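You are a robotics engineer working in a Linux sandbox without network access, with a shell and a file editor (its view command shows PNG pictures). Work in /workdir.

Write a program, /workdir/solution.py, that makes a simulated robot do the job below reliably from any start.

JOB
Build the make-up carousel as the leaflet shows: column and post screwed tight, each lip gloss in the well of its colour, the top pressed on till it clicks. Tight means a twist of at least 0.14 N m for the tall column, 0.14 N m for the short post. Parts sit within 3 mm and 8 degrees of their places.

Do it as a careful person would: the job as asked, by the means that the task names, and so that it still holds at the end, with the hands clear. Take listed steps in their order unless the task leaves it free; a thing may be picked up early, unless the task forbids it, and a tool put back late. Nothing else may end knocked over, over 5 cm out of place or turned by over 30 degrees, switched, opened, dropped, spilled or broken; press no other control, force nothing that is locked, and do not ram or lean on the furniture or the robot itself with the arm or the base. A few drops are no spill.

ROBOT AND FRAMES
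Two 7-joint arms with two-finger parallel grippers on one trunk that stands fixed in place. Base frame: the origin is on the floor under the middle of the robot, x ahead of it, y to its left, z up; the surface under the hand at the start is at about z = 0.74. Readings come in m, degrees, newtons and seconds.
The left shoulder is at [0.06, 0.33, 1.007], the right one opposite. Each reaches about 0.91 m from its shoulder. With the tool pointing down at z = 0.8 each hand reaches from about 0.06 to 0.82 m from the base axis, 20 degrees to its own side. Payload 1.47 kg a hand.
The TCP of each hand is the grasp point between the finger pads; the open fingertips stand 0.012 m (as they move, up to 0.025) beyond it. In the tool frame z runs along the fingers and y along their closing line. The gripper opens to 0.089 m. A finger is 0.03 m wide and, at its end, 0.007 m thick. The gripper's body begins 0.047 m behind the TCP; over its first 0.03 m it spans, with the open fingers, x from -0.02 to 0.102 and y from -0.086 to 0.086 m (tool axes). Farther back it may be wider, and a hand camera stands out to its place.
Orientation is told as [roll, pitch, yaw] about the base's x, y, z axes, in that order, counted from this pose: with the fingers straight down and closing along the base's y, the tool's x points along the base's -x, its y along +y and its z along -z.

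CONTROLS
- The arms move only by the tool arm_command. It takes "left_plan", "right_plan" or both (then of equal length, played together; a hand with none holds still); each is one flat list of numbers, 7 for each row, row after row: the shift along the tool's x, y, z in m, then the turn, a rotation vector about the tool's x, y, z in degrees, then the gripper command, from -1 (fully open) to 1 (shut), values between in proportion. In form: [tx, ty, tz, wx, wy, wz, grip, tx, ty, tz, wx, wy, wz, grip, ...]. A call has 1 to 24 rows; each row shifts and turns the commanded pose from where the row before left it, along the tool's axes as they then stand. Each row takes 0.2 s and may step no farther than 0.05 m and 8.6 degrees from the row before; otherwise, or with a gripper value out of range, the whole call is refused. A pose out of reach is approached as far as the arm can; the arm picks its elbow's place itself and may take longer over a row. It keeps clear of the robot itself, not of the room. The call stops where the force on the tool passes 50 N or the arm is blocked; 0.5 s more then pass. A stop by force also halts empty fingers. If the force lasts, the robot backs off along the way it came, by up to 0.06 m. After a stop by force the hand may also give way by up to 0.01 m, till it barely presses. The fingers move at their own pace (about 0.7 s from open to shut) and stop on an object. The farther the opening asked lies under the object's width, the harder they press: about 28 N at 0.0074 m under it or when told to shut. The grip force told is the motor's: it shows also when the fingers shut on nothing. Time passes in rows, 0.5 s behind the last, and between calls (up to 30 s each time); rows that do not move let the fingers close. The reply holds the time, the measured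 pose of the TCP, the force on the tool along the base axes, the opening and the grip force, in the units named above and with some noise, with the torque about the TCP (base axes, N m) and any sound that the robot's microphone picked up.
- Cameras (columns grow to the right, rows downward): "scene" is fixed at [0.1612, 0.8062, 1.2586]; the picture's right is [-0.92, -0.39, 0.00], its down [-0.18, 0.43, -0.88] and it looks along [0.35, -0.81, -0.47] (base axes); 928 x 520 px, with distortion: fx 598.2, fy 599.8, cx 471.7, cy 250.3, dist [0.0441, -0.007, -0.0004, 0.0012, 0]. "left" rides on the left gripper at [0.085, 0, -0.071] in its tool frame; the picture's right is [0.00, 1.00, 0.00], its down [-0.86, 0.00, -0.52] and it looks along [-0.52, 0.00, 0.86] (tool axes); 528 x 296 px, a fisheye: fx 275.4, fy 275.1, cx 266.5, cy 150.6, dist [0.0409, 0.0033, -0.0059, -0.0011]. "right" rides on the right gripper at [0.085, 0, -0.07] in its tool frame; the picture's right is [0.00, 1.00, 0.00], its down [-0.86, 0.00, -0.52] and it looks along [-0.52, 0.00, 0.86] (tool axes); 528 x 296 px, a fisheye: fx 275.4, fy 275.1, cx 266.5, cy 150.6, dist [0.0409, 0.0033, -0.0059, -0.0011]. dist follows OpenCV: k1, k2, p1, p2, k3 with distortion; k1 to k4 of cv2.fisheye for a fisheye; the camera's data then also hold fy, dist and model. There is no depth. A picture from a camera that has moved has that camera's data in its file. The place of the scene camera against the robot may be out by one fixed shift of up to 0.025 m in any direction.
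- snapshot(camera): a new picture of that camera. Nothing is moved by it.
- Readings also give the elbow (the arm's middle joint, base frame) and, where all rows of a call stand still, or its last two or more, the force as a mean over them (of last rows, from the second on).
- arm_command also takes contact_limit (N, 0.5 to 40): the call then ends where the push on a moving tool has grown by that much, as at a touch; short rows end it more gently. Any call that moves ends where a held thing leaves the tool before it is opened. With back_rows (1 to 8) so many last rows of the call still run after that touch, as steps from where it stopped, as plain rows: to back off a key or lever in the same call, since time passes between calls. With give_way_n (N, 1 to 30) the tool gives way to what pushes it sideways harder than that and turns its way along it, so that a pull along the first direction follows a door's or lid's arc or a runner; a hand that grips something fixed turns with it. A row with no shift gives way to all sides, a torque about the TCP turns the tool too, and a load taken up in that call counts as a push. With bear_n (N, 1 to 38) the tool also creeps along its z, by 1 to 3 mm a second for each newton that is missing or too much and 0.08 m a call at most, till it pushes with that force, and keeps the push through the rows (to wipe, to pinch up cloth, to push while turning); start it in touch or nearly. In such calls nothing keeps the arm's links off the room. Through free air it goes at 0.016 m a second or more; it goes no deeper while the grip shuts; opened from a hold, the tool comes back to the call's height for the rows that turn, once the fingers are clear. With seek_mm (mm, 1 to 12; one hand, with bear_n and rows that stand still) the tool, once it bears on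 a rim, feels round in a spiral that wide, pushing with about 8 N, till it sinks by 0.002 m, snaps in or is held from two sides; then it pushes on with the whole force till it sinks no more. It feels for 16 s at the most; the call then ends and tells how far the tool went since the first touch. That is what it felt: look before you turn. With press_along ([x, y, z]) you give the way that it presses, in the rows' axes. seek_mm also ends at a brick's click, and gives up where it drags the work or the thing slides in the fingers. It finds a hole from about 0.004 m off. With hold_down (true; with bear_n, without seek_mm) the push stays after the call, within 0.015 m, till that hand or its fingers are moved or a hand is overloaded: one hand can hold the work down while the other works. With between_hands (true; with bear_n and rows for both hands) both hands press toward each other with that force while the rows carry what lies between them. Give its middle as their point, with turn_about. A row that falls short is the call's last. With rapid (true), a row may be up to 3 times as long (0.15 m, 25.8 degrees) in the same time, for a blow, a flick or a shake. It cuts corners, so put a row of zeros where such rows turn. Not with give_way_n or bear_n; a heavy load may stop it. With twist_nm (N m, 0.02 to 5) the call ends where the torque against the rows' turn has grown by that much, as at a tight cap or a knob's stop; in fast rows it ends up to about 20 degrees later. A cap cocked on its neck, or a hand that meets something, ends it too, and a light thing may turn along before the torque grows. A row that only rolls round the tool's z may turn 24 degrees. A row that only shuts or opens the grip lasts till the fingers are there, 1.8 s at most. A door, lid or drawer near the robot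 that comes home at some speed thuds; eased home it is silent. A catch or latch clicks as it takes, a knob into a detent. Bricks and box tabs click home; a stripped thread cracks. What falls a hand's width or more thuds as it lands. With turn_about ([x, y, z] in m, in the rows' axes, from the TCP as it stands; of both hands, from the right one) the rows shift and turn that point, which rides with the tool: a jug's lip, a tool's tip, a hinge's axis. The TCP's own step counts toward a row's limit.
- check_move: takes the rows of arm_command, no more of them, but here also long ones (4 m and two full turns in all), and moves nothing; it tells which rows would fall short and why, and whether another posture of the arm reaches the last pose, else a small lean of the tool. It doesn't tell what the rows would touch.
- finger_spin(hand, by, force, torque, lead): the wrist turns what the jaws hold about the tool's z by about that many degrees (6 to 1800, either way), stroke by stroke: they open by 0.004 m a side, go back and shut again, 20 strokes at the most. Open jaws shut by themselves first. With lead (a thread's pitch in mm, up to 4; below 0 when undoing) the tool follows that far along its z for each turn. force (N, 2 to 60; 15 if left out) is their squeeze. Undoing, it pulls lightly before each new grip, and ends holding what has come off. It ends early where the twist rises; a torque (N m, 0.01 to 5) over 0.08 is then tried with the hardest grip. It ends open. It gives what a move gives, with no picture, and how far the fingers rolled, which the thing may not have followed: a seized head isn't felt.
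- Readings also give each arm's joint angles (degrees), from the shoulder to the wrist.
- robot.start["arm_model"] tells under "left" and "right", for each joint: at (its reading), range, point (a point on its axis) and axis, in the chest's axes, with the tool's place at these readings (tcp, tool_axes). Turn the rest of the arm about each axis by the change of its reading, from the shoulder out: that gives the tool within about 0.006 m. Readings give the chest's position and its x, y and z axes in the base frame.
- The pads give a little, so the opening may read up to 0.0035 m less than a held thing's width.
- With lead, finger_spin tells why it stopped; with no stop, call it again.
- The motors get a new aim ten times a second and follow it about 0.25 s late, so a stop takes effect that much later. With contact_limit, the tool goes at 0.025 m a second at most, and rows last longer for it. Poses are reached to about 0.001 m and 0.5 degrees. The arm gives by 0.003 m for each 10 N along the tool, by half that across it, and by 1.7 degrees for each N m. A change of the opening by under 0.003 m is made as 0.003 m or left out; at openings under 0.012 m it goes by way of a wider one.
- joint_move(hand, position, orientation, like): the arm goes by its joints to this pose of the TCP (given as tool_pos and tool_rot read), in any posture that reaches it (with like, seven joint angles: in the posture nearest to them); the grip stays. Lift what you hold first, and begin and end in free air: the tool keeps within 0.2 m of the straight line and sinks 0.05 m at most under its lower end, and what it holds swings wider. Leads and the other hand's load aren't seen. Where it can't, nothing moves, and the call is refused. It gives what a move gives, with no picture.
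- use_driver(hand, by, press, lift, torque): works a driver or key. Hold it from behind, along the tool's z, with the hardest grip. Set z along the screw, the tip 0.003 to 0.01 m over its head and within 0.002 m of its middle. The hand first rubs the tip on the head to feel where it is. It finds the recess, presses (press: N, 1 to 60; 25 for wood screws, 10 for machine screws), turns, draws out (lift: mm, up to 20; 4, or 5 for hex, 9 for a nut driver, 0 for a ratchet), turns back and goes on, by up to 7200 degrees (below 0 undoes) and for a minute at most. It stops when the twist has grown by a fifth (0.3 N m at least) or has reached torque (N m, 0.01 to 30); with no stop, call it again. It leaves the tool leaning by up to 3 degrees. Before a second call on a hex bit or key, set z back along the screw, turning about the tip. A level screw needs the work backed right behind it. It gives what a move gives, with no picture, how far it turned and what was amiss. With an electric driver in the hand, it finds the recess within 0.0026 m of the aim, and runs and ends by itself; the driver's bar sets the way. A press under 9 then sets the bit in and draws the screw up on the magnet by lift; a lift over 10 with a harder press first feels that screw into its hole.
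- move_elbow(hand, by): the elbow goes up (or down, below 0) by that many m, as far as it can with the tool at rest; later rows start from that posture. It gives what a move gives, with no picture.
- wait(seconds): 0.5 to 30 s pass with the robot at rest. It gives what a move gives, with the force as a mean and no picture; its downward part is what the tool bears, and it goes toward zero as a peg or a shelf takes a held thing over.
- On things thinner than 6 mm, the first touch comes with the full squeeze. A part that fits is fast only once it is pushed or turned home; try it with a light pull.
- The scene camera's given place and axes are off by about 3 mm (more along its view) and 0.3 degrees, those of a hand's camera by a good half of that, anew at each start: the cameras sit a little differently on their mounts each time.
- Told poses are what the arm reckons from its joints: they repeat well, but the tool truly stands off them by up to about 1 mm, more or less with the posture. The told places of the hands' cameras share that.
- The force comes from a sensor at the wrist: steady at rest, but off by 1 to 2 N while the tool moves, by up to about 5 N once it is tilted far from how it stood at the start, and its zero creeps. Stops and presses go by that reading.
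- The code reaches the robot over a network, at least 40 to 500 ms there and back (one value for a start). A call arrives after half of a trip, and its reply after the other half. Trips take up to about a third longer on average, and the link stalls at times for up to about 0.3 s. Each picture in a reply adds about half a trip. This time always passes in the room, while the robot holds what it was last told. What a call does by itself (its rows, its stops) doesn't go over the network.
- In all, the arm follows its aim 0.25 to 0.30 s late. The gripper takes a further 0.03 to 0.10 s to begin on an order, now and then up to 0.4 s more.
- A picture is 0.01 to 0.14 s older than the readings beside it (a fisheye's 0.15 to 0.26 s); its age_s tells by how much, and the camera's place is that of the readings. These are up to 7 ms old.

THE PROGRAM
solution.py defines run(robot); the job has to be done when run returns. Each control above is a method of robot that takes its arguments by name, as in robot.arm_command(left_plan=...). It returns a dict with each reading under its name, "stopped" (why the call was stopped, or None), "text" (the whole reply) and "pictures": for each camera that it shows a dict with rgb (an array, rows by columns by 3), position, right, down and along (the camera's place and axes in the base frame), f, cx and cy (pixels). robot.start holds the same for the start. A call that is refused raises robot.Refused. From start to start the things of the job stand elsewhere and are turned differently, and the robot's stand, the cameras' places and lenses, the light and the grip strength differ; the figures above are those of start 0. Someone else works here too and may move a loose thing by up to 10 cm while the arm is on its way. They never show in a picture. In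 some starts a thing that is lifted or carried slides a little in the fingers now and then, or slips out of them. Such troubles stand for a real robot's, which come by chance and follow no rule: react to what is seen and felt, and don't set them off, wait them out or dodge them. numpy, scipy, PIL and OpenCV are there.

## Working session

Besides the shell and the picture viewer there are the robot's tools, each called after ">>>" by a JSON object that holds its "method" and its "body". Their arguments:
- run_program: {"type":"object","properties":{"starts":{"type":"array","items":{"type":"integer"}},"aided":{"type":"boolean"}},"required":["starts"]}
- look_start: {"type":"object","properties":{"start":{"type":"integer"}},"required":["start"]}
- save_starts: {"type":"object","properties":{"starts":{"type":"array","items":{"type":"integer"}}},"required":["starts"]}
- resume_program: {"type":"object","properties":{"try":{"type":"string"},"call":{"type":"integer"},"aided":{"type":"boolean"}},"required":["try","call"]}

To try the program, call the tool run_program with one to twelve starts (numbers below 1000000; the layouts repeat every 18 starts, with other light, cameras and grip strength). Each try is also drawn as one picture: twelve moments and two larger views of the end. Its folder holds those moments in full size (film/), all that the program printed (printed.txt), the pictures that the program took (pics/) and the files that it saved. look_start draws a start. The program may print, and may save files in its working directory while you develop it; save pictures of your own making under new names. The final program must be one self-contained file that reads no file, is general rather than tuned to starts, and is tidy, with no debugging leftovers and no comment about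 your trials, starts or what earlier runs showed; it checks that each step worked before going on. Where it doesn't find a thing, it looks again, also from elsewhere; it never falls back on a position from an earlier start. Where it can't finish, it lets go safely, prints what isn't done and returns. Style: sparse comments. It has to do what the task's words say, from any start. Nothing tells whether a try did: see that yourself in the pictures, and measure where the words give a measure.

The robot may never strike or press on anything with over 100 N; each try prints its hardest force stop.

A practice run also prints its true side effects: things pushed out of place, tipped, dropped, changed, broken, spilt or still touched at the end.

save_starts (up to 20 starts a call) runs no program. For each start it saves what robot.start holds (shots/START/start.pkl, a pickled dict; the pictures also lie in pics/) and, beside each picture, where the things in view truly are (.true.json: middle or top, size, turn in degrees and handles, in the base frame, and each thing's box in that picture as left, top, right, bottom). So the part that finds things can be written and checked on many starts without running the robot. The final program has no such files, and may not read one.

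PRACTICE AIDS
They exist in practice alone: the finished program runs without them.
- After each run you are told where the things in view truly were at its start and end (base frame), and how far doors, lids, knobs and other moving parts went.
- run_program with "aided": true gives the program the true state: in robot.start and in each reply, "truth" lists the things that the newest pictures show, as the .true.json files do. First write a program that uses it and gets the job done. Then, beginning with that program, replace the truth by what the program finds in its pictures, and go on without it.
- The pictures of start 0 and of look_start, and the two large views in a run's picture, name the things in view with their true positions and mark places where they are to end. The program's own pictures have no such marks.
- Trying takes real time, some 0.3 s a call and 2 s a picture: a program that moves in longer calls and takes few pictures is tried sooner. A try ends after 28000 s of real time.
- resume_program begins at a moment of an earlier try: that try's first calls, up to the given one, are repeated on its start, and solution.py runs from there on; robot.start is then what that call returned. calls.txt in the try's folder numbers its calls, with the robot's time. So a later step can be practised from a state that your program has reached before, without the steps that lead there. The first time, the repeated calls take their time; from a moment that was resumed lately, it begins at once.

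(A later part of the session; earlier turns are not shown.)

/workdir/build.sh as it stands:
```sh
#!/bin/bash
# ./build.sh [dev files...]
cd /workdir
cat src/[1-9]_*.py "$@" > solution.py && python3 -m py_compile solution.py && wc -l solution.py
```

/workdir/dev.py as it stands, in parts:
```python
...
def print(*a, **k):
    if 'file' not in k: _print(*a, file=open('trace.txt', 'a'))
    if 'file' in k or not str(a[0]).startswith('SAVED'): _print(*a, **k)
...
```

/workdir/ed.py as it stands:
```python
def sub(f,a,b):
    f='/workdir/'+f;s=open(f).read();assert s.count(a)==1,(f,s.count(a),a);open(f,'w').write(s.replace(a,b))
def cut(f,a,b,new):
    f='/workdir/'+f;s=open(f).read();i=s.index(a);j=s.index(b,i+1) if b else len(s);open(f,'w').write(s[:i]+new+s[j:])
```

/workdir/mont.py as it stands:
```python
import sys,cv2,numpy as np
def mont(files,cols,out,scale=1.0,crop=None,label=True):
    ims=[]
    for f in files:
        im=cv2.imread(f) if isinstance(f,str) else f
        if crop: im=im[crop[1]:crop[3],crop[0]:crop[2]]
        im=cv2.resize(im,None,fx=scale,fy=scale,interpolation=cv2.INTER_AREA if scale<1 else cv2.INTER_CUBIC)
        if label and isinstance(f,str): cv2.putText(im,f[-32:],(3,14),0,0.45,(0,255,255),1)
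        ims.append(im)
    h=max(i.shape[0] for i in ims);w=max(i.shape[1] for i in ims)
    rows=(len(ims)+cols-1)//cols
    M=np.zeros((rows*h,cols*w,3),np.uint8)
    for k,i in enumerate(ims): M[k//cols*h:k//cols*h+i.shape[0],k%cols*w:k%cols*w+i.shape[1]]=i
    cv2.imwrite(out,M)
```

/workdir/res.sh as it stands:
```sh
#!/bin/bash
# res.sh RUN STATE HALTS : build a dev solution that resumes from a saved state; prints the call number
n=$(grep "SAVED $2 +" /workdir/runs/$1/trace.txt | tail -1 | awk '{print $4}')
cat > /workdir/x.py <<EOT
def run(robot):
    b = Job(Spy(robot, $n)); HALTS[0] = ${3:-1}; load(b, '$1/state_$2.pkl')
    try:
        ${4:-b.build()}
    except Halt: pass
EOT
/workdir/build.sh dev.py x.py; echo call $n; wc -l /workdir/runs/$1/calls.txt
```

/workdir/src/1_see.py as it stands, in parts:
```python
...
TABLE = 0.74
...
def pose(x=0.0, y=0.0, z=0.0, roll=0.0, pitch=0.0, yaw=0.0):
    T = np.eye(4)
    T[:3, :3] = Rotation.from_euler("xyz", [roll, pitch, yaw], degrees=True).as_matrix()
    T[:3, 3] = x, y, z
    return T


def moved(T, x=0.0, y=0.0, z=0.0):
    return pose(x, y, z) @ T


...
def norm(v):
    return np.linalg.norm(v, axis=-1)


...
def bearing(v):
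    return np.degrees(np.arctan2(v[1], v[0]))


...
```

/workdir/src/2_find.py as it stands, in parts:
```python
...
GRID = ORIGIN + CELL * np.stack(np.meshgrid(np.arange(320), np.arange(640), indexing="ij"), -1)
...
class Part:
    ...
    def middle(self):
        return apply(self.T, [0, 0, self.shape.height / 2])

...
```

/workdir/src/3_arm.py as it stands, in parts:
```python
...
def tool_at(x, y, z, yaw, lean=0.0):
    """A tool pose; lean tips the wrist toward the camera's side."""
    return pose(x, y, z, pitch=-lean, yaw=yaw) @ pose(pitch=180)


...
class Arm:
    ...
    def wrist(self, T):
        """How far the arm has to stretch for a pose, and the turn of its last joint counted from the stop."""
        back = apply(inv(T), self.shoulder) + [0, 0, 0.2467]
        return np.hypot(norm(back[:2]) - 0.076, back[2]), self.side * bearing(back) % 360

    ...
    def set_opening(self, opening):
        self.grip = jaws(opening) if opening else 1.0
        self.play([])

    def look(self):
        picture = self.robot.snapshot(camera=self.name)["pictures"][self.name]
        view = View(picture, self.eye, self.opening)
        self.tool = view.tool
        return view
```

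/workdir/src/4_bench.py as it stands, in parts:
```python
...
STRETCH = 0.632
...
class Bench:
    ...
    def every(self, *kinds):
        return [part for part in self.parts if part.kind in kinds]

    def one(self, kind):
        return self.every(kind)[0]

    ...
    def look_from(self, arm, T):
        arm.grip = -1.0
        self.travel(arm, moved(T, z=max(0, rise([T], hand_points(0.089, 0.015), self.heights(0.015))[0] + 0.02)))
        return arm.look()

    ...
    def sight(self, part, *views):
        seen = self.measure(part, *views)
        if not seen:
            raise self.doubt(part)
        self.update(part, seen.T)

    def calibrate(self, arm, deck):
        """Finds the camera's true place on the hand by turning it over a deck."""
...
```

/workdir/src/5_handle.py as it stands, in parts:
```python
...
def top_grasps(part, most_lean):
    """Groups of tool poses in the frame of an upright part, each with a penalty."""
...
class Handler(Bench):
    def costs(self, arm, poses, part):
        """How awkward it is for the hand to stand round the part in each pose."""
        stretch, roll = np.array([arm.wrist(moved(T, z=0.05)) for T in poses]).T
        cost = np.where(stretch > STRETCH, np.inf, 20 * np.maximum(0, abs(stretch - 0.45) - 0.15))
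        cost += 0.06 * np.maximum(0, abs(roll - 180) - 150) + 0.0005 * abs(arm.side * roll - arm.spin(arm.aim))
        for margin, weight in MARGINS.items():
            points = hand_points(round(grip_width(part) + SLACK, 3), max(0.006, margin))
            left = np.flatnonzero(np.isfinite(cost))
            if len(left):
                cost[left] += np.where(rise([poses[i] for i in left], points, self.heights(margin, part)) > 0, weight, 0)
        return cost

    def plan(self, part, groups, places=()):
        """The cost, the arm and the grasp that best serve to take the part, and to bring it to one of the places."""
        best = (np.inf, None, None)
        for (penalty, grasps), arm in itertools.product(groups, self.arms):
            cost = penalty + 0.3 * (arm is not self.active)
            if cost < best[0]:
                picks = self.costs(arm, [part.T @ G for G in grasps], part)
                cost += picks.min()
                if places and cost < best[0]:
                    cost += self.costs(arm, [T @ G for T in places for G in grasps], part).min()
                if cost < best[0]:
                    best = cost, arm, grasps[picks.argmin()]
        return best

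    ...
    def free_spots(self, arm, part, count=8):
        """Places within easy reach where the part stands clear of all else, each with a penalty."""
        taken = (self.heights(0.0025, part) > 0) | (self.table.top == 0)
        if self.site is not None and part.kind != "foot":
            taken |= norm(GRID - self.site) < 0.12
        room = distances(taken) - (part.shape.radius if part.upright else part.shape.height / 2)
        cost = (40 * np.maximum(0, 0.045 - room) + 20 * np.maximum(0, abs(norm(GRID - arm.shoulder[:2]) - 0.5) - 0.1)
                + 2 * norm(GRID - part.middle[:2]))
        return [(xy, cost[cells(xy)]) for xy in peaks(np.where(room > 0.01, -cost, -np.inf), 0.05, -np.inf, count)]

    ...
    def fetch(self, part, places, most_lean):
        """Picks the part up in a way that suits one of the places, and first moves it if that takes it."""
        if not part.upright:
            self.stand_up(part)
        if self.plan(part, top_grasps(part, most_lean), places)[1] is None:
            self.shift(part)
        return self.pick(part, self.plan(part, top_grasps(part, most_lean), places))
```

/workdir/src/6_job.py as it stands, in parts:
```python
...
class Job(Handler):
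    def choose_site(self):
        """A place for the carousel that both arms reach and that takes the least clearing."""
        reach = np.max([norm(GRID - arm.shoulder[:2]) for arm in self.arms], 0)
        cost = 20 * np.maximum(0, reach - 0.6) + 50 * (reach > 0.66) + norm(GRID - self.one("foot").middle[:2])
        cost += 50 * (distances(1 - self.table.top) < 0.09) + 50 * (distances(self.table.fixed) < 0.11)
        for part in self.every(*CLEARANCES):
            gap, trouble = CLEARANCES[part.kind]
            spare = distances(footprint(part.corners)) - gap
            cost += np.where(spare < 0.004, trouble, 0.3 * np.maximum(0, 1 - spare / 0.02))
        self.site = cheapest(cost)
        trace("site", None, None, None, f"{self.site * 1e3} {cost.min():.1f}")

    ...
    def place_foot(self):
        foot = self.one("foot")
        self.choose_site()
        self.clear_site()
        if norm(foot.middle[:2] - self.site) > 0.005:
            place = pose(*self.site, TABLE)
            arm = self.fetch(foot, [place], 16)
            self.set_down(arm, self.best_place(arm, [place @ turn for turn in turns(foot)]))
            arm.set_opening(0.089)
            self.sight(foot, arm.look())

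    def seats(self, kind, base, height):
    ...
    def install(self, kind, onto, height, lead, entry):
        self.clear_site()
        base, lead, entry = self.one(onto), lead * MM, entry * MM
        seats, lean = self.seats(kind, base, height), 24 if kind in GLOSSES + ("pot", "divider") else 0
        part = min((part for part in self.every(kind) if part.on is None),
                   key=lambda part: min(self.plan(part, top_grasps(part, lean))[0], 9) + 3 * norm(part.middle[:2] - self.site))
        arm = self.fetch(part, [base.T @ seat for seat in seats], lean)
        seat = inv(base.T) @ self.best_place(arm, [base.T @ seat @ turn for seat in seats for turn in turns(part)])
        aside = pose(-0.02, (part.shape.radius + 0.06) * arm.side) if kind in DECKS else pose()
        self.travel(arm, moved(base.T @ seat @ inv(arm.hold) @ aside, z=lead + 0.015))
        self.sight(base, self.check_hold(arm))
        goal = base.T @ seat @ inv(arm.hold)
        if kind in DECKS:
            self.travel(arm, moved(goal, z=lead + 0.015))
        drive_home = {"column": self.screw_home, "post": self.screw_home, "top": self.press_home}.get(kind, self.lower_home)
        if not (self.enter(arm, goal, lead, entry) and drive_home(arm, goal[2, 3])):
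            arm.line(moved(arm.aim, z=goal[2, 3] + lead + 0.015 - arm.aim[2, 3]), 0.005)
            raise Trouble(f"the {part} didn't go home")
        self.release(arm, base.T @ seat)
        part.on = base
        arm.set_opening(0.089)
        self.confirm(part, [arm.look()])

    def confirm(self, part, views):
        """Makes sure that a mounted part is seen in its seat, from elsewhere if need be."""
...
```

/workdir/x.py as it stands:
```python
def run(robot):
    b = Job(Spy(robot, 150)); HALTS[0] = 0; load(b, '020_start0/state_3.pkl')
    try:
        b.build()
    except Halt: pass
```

```bash
cd /workdir && python3 - <<'EOF'
from ed import *
sub('src/5_handle.py','''    def costs(self, arm, poses, part):
        """How awkward it is for the hand to stand round the part in each pose."""
        stretch, roll = np.array([arm.wrist(moved(T, z=0.05)) for T in poses]).T
        cost = np.where(stretch > STRETCH, np.inf,''','''    def costs(self, arm, poses, part, spare=0.0):
        """How awkward it is for the hand to stand round the part in each pose."""
        stretch, roll = np.array([arm.wrist(moved(T, z=0.05)) for T in poses]).T
        cost = np.where(stretch > STRETCH - spare, np.inf,''')
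sub('src/5_handle.py','for T in places for G in grasps], part).min()','for T in places for G in grasps], part, 0.008).min()')
sub('src/5_handle.py','''        cost = (40 * np.maximum(0, 0.045 - room) + 20 * np.maximum(0, abs(norm(GRID - arm.shoulder[:2]) - 0.5) - 0.1)
                + 2 * norm(GRID - part.middle[:2]))
''','''        cost = 40 * np.maximum(0, 0.045 - room) + 2 * norm(GRID - part.middle[:2])
        for other in self.arms:
            reach = norm(GRID - other.shoulder[:2])
            cost += 20 * np.maximum(0, abs(reach - 0.5) - 0.12) if other is arm else 5 * part.upright * np.maximum(0, reach - 0.68)
''')
sub('src/5_handle.py','''        if self.plan(part, top_grasps(part, most_lean), places)[1] is None:
''','''        if self.plan(part, top_grasps(part, most_lean), places)[0] > 6:
''')
sub('src/6_job.py','''        part = min((part for part in self.every(kind) if part.on is None),
                   key=lambda part: min(self.plan(part, top_grasps(part, lean))[0], 9) + 3 * norm(part.middle[:2] - self.site))
''','''        loose = sorted((part for part in self.every(kind) if part.on is None), key=lambda part: norm(part.middle[:2] - self.site))
        part = loose[0 if kind == "ring" else -1]
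''')
sub('src/6_job.py','cost = 20 * np.maximum(0, reach - 0.6)','cost = 30 * np.maximum(0, reach - 0.6)')
sub('src/6_job.py','''        arm.set_opening(0.089)
        self.confirm(part, [arm.look()])
''','''        self.confirm(part, [self.look_from(arm, arm.aim @ pose(y=0.025 * (kind == "divider")))])
''')
sub('src/6_job.py','''            arm.set_opening(0.089)
            self.sight(foot, arm.look())
''','''            self.sight(foot, self.look_from(arm, arm.aim))
''')
EOF
./res.sh 022_start0 10 0
```

```text
1397 solution.py
call 319
327 /workdir/runs/022_start0/calls.txt
```

>>> {"method": "resume_program", "body": {"try": "022_start0", "call": 319, "aided": true}}

```text
start 0: the program ran to its end; ended at 810 s after 9 calls; force stops 0; side effects: none; picture: runs/023_start0/film.png
truly, at the start (base frame, m): carousel foot middle [0.654, -0.098, 0.773], turned 70.0 degrees; bearing ring middle [0.729, 0.044, 0.744], turned 96.0 degrees; bearing ring middle [0.515, -0.083, 0.744], turned 84.0 degrees; divider middle [0.428, 0.28, 0.768], turned -90.0 degrees; brush pot middle [0.696, 0.21, 0.763], turned 48.0 degrees; divider middle [0.461, 0.28, 0.768], turned -90.0 degrees; brush pot middle [0.637, 0.05, 0.763], turned -124.0 degrees; divider middle [0.5, 0.28, 0.768], turned -90.0 degrees; brush pot middle [0.58, 0.331, 0.763], turned -92.0 degrees; divider middle [0.536, 0.28, 0.768], turned -90.0 degrees; brush pot middle [0.455, 0.426, 0.763], turned -126.0 degrees; lip gloss middle [0.574, -0.476, 0.771], turned -118.0 degrees; lip gloss middle [0.538, -0.555, 0.771], turned -88.0 degrees; lip gloss middle [0.827, -0.445, 0.771], turned 4.0 degrees; lip gloss middle [0.43, -0.131, 0.771], turned 28.0 degrees; large deck middle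 [0.48, 0.12, 0.754], turned -80.0 degrees
truly, at the end (base frame, m): carousel foot middle [0.573, -0.086, 0.773], turned 92.0 degrees; bearing ring middle [0.655, 0.397, 0.744], turned 85.0 degrees; divider middle [0.624, -0.127, 0.791], turned -37.0 degrees; brush pot middle [0.565, -0.025, 0.792], turned -64.0 degrees; divider middle [0.523, -0.046, 0.791], turned 143.0 degrees; brush pot middle [0.512, -0.095, 0.792], turned 154.0 degrees; divider middle [0.533, -0.137, 0.791], turned -127.0 degrees; brush pot middle [0.582, -0.147, 0.792], turned -144.0 degrees; divider middle [0.611, -0.033, 0.791], turned 53.0 degrees; brush pot middle [0.512, 0.433, 0.763], turned -123.0 degrees; lip gloss middle [0.574, -0.476, 0.771], turned -118.0 degrees; lip gloss middle [0.538, -0.555, 0.771], turned -88.0 degrees; lip gloss middle [0.827, -0.445, 0.771], turned 4.0 degrees; lip gloss middle [0.43, -0.131, 0.771], turned 28.0 degrees; large deck middle [0.574, -0.086, 0.779], turned -127.0 degrees; small deck middle [0.456, -0.275, 0.754], turned 33.0 degrees
Trying again: no grip on the pot.
```

```bash
cd /workdir && cat runs/023_start0/trace.txt | cut -c1-330; cut -c1-200 runs/023_start0/log.txt;  python3 -c "
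from mont import mont
import glob
mont(glob.glob('runs/023_start0/o001*'),1,'v/a.png',.7)"
```

```text
1 sight pot 0.90 [ 0.5  0.2 -0.  -0.   0.  -0. ]
2 nogrip 0.0000
3 nopick None [-0.1  0.1  0.  -0.1 -0.1 -0.1]
Trying again: no grip on the pot.
SAVED trouble3 + 328
320 snapshot {'camera': 'left'}
321 snapshot {'camera': 'right'}
322 arm_command {'left_plan': 22} 799.8 [0.4573, 0.4283, 0.8249] [0.2, 0.0, -135.1] [0.3, -0.3, -0.1] [0.04, 0.04, 0.0] 0.088 [22.4, 2.8, -36.2, 140.6, 3.0, 37.1, 28.7]
323 snapshot {'camera': 'left'}
324 arm_command {'left_plan': 3} 802.6 [0.4581, 0.4287, 0.8249] [0.2, 0.0, -135.1] [0.2, -0.5, -0.1] [0.06, 0.02, 0.01] 0.052 [22.3, 3.0, -36.2, 140.3, 3.2, 37.1, 28.5]
325 arm_command {'left_plan': 7, 'contact_limit': 5} 805.1 [0.4579, 0.429, 0.7954] [0.2, 0.0, -135.1] [0.2, -0.4, -0.5] [0.04, 0.02, -0.01] 0.052 [21.2, 8.3, -34.5, 141.2, 9.1, 32.2, 24.2]
326 arm_command {'left_plan': 1} 806.7 [0.458, 0.429, 0.7956] [0.2, 0.0, -135.1] [0.1, -0.8, -0.2] [0.1, 0.01, -0.01] 0.0 [21.3, 8.3, -34.6, 141.2, 9.1, 32.2, 24.2]
327 arm_command {'left_plan': 1} 808.4 [0.458, 0.429, 0.7956] [0.2, 0.0, -135.1] [0.3, -0.7, -0.1] [0.09, 0.04, 0.0] 0.0512 [21.3, 8.3, -34.6, 141.2, 9.1, 32.2, 24.2]
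328 arm_command {'left_plan': 2} 809.8 [0.4573, 0.4282, 0.8255] [0.2, 0.1, -135.1] [0.7, -0.7, -0.1] [0.09, 0.11, 0.0] 0.0512 [22.1, 2.7, -35.9, 140.5, 2.8, 37.2, 28.8]
```

View /workdir/v/a.png

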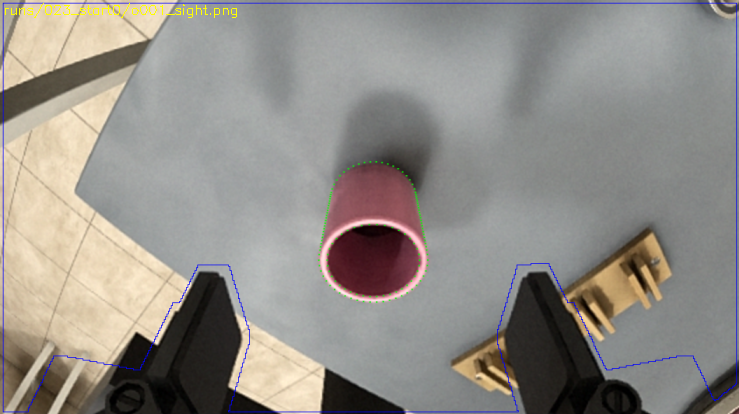

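```bash
cd /workdir && ./res.sh 023_start0 trouble3 1
```

```text
1397 solution.py
call 328
328 /workdir/runs/023_start0/calls.txt
```

>>> {"method": "resume_program", "body": {"try": "023_start0", "call": 328, "aided": true}}

```text
start 0: the program ran to its end; ended at 1519 s after 299 calls; force stops 0; side effects: ut car dish is still touched; picture: runs/024_start0/film.png
truly, at the start (base frame, m): carousel foot middle [0.654, -0.098, 0.773], turned 70.0 degrees; bearing ring middle [0.729, 0.044, 0.744], turned 96.0 degrees; bearing ring middle [0.515, -0.083, 0.744], turned 84.0 degrees; divider middle [0.428, 0.28, 0.768], turned -90.0 degrees; brush pot middle [0.696, 0.21, 0.763], turned 48.0 degrees; divider middle [0.461, 0.28, 0.768], turned -90.0 degrees; brush pot middle [0.637, 0.05, 0.763], turned -124.0 degrees; divider middle [0.5, 0.28, 0.768], turned -90.0 degrees; brush pot middle [0.58, 0.331, 0.763], turned -92.0 degrees; divider middle [0.536, 0.28, 0.768], turned -90.0 degrees; brush pot middle [0.455, 0.426, 0.763], turned -126.0 degrees; lip gloss middle [0.574, -0.476, 0.771], turned -118.0 degrees; lip gloss middle [0.538, -0.555, 0.771], turned -88.0 degrees; lip gloss middle [0.827, -0.445, 0.771], turned 4.0 degrees; lip gloss middle [0.43, -0.131, 0.771], turned 28.0 degrees; large deck middle [0.48, 0.12, 0.754], turned -80.0 degrees
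truly, at the end (base frame, m): carousel foot middle [0.573, -0.086, 0.797], turned 92.0 degrees; bearing ring middle [0.573, -0.085, 0.889], turned 31.0 degrees; divider middle [0.624, -0.126, 0.816], turned -37.0 degrees; brush pot middle [0.565, -0.025, 0.816], turned -64.0 degrees; divider middle [0.523, -0.045, 0.815], turned 143.0 degrees; brush pot middle [0.512, -0.094, 0.816], turned 154.0 degrees; divider middle [0.532, -0.136, 0.815], turned -127.0 degrees; brush pot middle [0.581, -0.147, 0.816], turned -144.0 degrees; divider middle [0.61, -0.033, 0.815], turned 53.0 degrees; brush pot middle [0.635, -0.076, 0.816], turned 170.0 degrees; lip gloss middle [0.598, -0.05, 0.928], turned -36.0 degrees; lip gloss middle [0.537, -0.06, 0.928], turned -35.0 degrees; lip gloss middle [0.547, -0.121, 0.928], turned 54.0 degrees; lip gloss middle [0.609, -0.111, 0.929], turned 54.0 degrees; large deck middle [0.573, -0.086, 0.803], turned -127.0 degrees; small deck middle [0.573, -0.085, 0.907], turned 54.0 degrees
Trying again: the pot isn't where it should be.
Trying again: the top didn't go home.
```

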